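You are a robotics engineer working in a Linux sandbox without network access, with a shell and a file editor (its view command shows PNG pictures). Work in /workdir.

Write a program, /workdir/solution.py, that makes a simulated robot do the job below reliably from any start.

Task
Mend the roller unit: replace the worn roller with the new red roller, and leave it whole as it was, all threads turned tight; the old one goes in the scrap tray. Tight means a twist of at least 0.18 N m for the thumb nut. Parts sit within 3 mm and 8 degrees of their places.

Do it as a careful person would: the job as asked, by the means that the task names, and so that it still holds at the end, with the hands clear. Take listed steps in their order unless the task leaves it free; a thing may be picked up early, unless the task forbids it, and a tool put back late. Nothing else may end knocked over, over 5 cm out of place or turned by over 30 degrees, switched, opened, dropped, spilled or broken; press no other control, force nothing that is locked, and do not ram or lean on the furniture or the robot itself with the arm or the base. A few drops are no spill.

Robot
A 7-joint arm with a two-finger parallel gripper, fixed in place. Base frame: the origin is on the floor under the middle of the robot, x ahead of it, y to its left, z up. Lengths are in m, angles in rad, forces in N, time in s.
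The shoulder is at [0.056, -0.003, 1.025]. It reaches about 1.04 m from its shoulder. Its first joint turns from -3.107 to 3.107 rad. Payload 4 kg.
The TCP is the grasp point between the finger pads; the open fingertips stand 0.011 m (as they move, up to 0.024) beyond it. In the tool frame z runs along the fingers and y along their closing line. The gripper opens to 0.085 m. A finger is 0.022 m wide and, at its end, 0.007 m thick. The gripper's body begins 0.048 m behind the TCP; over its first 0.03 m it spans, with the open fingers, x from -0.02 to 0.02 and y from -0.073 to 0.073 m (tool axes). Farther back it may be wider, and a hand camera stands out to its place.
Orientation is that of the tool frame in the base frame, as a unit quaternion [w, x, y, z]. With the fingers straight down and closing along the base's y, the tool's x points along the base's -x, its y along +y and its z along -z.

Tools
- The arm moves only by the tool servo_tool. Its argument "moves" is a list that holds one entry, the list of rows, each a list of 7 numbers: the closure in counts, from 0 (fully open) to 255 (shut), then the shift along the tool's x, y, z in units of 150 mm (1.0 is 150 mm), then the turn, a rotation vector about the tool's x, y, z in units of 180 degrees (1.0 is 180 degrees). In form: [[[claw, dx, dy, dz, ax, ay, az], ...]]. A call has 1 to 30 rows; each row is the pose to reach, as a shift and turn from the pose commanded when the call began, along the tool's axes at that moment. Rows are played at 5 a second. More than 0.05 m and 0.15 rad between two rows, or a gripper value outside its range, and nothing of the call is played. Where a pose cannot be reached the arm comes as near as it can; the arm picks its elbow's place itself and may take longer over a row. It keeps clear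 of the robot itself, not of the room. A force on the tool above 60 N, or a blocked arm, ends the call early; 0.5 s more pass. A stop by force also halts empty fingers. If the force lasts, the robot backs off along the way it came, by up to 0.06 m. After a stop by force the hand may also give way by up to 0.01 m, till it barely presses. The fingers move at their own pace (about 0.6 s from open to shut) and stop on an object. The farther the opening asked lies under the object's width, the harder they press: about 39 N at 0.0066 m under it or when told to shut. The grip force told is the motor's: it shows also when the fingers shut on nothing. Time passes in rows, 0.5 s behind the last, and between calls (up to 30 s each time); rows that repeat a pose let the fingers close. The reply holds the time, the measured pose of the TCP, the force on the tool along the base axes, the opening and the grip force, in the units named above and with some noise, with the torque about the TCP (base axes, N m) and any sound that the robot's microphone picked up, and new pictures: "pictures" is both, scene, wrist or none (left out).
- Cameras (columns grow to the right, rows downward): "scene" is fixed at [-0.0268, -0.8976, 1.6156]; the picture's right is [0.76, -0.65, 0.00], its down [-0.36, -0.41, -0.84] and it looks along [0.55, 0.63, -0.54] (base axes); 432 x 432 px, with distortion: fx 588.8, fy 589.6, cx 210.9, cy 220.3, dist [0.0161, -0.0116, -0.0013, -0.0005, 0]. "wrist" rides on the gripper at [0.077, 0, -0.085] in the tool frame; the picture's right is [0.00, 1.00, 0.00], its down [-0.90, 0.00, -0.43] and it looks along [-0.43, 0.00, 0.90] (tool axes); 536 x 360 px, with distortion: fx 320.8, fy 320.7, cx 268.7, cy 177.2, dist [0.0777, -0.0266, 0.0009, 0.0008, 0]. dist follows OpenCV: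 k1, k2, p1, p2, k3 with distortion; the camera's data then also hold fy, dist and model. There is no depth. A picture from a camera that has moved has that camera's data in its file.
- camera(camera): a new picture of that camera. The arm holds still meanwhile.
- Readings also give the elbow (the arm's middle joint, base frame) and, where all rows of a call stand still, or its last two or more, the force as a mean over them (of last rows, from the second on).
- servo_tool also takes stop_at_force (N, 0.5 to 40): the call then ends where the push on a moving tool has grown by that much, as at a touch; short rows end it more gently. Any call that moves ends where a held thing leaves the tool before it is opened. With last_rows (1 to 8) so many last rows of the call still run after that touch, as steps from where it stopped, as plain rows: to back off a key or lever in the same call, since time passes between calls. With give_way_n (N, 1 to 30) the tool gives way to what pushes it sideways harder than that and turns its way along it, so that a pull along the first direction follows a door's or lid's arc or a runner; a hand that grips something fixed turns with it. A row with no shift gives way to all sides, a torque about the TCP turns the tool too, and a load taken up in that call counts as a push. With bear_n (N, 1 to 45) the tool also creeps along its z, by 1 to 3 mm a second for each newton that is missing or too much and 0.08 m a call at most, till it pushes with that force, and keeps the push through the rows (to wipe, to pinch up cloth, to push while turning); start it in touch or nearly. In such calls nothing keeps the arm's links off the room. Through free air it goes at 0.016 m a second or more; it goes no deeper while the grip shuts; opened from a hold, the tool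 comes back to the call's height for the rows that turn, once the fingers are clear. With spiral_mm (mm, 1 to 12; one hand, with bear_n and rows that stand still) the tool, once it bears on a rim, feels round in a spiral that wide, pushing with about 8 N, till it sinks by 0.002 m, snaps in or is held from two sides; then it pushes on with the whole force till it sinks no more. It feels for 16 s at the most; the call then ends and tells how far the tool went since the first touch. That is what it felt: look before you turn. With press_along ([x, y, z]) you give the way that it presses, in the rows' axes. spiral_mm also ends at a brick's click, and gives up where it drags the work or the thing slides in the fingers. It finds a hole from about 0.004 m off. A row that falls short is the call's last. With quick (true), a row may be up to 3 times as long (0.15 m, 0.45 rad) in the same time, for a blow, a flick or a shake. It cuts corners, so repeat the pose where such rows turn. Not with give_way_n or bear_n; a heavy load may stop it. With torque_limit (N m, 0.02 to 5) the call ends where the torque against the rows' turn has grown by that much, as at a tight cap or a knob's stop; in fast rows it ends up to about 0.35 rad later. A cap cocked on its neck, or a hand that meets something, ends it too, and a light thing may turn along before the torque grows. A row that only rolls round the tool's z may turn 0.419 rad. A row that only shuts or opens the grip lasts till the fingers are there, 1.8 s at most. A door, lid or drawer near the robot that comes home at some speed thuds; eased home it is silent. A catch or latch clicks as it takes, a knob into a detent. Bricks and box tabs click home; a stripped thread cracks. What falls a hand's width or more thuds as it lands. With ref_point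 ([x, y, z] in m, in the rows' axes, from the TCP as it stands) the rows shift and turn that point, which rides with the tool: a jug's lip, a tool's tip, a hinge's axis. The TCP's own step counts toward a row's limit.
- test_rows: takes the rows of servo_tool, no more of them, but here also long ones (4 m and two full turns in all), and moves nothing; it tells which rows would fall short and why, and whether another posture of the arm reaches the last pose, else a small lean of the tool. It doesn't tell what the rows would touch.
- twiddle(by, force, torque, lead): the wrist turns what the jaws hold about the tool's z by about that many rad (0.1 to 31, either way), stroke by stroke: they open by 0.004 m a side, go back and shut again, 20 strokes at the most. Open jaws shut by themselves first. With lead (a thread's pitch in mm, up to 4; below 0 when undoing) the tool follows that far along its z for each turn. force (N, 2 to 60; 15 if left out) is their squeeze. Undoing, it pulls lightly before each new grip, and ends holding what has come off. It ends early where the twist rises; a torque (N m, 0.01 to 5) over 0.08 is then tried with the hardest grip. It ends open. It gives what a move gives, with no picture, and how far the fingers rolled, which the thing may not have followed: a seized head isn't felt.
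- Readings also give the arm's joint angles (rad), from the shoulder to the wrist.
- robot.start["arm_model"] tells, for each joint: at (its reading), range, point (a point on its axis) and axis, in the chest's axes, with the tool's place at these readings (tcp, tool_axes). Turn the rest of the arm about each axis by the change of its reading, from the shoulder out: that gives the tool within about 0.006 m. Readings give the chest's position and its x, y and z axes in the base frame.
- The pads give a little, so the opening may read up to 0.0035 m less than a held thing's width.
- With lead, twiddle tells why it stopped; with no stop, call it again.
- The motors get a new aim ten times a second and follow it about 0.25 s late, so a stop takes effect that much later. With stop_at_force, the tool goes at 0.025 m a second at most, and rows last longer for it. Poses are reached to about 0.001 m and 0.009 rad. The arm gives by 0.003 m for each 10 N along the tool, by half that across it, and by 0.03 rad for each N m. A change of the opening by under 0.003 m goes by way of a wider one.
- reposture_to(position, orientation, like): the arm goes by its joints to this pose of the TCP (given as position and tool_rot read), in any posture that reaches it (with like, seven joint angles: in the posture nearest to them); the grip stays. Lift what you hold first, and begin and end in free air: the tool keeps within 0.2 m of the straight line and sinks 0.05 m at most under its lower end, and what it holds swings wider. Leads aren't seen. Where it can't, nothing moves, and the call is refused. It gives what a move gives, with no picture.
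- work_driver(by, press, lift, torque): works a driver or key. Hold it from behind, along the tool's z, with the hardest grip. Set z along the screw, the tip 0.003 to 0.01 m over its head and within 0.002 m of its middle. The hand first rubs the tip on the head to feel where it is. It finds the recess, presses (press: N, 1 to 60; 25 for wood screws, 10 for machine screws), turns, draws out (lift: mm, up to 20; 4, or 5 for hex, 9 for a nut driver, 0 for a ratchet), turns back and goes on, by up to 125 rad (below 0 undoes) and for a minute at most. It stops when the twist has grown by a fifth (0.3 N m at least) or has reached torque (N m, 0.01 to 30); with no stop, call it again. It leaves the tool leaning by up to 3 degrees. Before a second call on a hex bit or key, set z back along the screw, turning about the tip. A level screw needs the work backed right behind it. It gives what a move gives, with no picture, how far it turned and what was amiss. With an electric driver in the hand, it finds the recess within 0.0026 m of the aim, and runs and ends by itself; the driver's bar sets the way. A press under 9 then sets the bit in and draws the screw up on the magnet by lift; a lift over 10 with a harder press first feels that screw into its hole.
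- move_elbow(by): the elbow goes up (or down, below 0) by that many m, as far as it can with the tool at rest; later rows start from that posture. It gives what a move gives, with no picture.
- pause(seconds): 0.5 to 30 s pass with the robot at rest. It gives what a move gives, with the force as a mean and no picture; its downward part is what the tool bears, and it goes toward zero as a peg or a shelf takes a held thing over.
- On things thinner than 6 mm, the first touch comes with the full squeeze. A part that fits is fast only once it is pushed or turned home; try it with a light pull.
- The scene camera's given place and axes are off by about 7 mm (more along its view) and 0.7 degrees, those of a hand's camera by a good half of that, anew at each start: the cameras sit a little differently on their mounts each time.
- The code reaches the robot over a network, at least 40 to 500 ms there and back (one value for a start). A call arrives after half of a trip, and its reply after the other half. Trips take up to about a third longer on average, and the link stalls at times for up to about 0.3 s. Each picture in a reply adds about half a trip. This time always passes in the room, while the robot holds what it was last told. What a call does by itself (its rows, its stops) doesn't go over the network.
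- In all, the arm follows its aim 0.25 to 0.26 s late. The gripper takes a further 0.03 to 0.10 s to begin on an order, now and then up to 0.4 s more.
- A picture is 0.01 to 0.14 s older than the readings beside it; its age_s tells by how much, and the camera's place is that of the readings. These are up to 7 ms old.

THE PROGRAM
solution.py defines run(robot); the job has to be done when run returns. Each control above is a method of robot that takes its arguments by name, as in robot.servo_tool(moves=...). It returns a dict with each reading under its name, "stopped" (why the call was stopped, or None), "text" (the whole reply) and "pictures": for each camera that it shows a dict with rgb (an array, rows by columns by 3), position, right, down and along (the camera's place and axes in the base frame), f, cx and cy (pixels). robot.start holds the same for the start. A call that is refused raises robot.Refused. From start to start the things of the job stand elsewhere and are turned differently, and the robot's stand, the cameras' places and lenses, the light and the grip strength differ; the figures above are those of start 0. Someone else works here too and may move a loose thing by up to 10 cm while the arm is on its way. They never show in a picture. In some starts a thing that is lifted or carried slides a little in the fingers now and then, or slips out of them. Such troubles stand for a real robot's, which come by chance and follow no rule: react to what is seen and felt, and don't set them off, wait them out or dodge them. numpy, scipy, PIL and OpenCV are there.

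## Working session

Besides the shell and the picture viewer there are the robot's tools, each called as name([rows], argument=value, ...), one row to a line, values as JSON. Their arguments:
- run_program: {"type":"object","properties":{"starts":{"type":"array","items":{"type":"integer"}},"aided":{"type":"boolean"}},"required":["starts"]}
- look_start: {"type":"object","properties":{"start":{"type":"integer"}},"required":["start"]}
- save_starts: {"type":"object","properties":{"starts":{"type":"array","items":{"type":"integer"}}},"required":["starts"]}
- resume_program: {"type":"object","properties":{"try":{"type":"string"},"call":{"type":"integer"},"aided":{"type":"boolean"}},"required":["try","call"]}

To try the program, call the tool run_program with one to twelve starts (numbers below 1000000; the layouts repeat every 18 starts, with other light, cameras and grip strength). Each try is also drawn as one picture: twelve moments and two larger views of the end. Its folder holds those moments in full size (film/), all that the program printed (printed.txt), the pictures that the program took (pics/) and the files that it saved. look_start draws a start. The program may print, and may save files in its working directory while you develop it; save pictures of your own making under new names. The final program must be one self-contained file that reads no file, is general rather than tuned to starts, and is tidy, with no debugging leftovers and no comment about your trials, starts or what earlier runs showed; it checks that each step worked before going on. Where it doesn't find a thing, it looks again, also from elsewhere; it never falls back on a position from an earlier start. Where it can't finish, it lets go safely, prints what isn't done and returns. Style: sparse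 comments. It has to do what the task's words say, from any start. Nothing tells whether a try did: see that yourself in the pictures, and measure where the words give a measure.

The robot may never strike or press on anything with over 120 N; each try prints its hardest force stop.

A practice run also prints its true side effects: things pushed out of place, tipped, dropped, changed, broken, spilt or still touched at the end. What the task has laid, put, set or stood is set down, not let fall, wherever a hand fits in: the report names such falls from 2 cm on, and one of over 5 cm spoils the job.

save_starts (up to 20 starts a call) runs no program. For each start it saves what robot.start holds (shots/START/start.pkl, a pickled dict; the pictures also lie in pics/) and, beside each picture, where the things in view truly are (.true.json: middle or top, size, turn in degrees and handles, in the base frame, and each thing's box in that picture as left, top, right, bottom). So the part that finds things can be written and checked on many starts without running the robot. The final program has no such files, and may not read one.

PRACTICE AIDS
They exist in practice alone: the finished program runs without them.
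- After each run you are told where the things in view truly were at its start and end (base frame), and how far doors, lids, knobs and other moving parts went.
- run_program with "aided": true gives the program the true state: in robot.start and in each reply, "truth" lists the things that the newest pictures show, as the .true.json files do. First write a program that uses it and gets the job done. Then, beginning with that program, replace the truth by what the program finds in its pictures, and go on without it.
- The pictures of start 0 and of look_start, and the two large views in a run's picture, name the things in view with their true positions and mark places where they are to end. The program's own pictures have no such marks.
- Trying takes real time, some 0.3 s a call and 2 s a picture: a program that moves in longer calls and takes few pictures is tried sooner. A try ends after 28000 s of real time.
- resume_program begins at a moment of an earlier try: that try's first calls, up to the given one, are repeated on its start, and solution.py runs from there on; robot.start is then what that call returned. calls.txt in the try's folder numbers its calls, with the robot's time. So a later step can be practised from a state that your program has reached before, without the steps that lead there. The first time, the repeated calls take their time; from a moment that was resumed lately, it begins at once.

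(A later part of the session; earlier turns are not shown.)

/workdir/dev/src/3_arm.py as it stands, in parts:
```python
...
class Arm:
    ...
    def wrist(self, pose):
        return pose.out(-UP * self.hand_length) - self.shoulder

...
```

View /tmp/c.png

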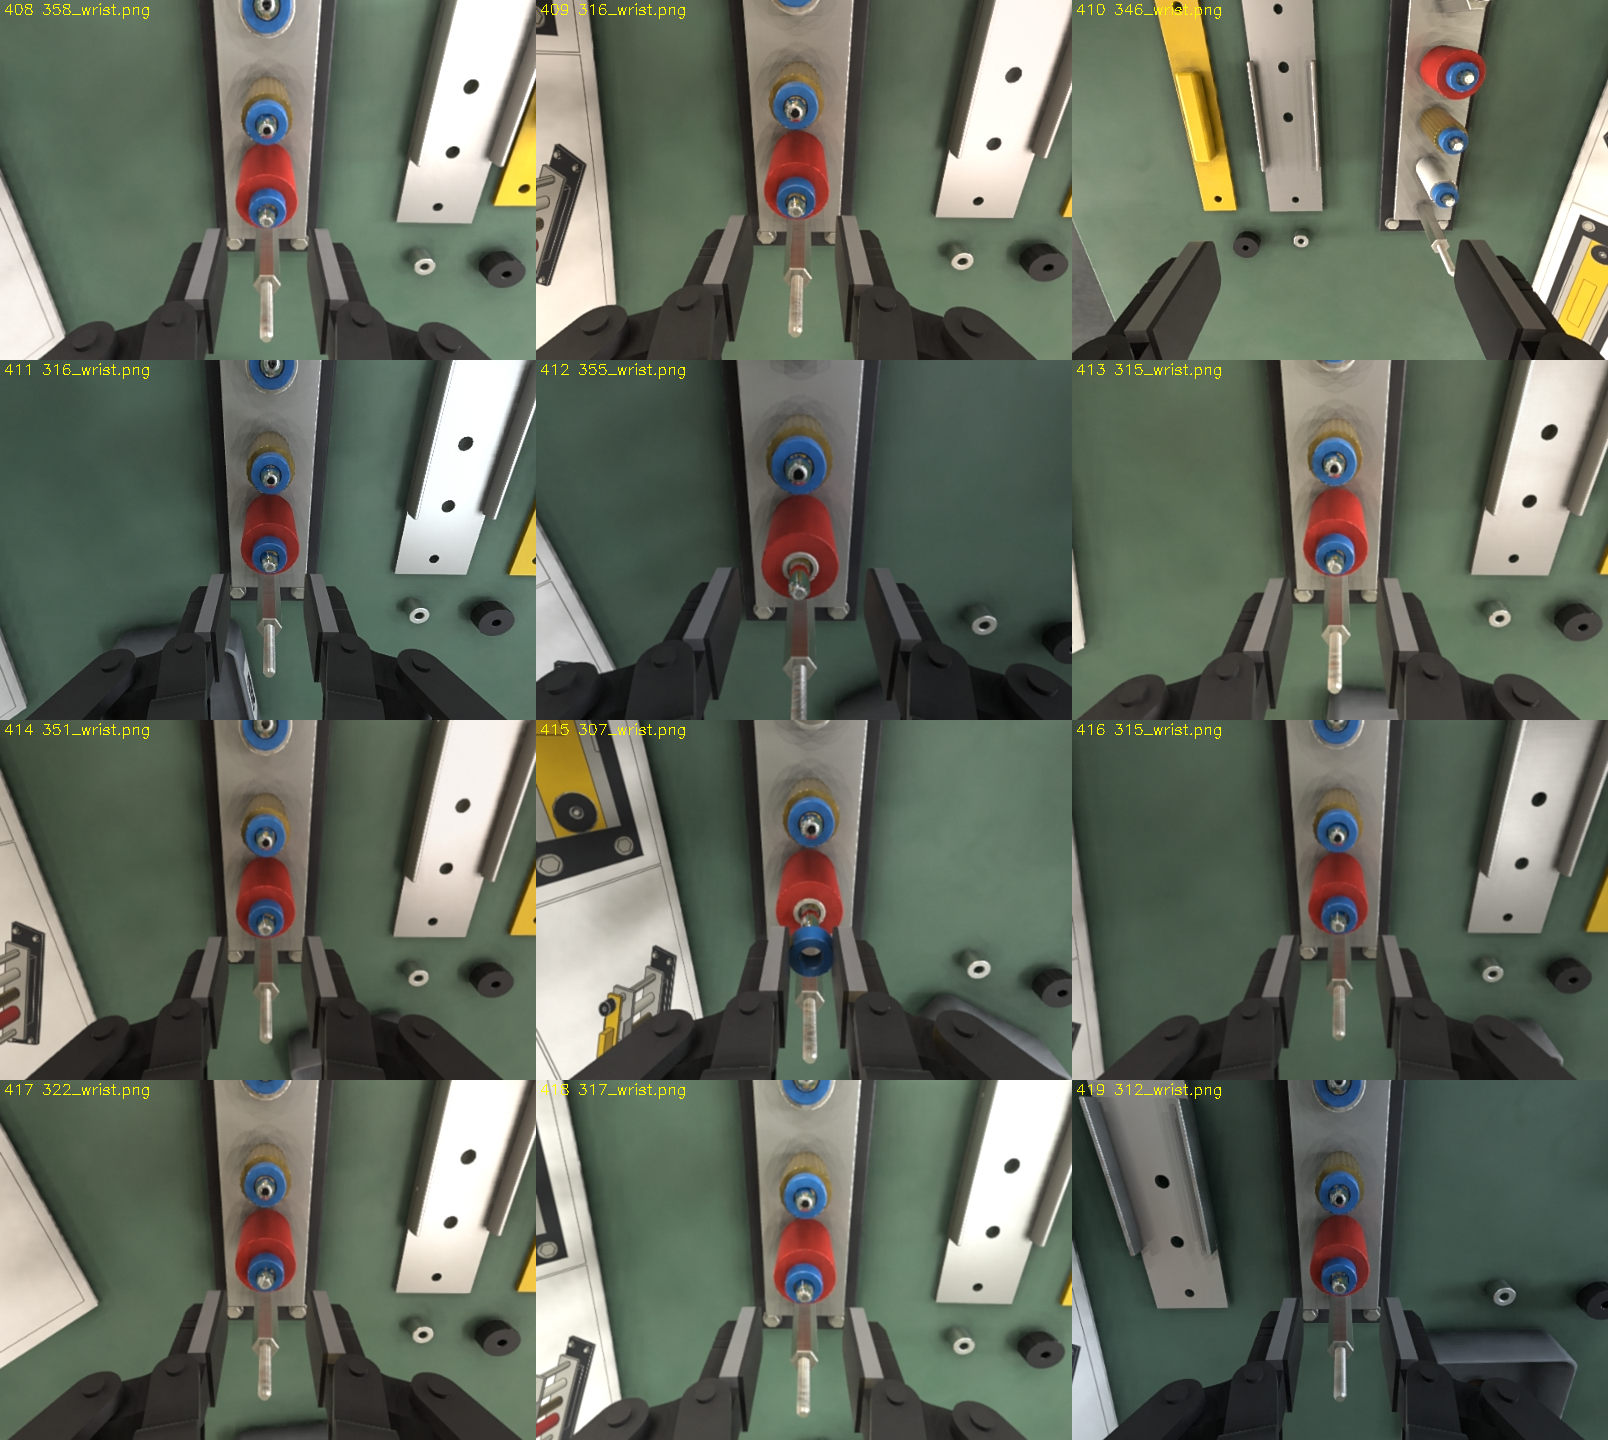

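```bash
cd /workdir; python3 - <<'E'
import cv2,glob,numpy as np
ims=[]
for r,n,m in ((412,355,9),(415,307,3)):
    fs=[f for f in sorted(glob.glob('/workdir/runs/042_start%d/pics/*wrist.png'%r)) if int(f.split('/')[-1].split('_')[0])>n][:m]
    for f in fs:
        im=cv2.resize(cv2.imread(f),(536,360)); cv2.putText(im,'%d %s'%(r,f.split('/')[-1]),(3,14),0,.5,(0,255,255),1); ims.append(im)
cv2.imwrite('/tmp/c.png',np.vstack([np.hstack(ims[k:k+3]) for k in range(0,12,3)]))
E
```

```text
(no output)
```

View /tmp/c.png

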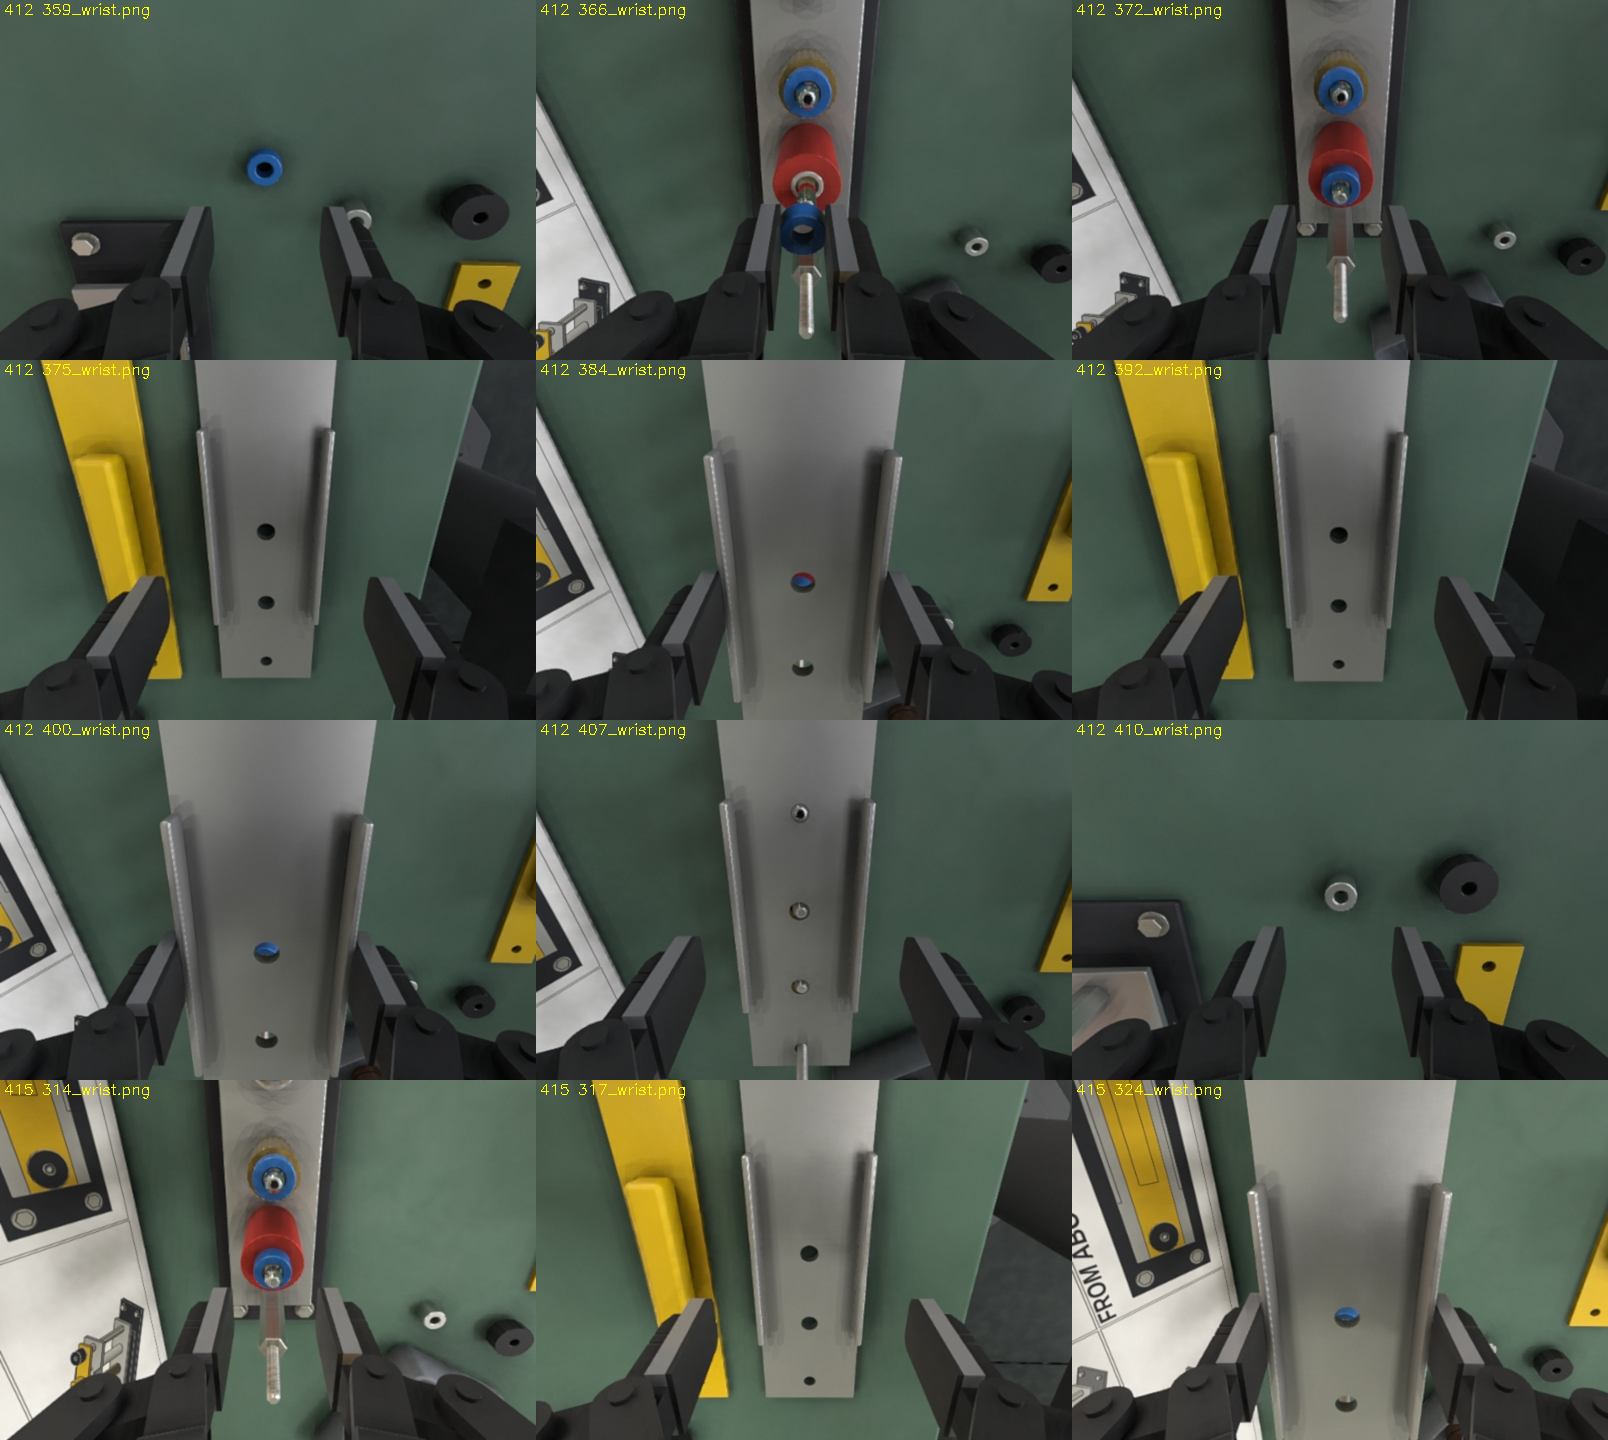

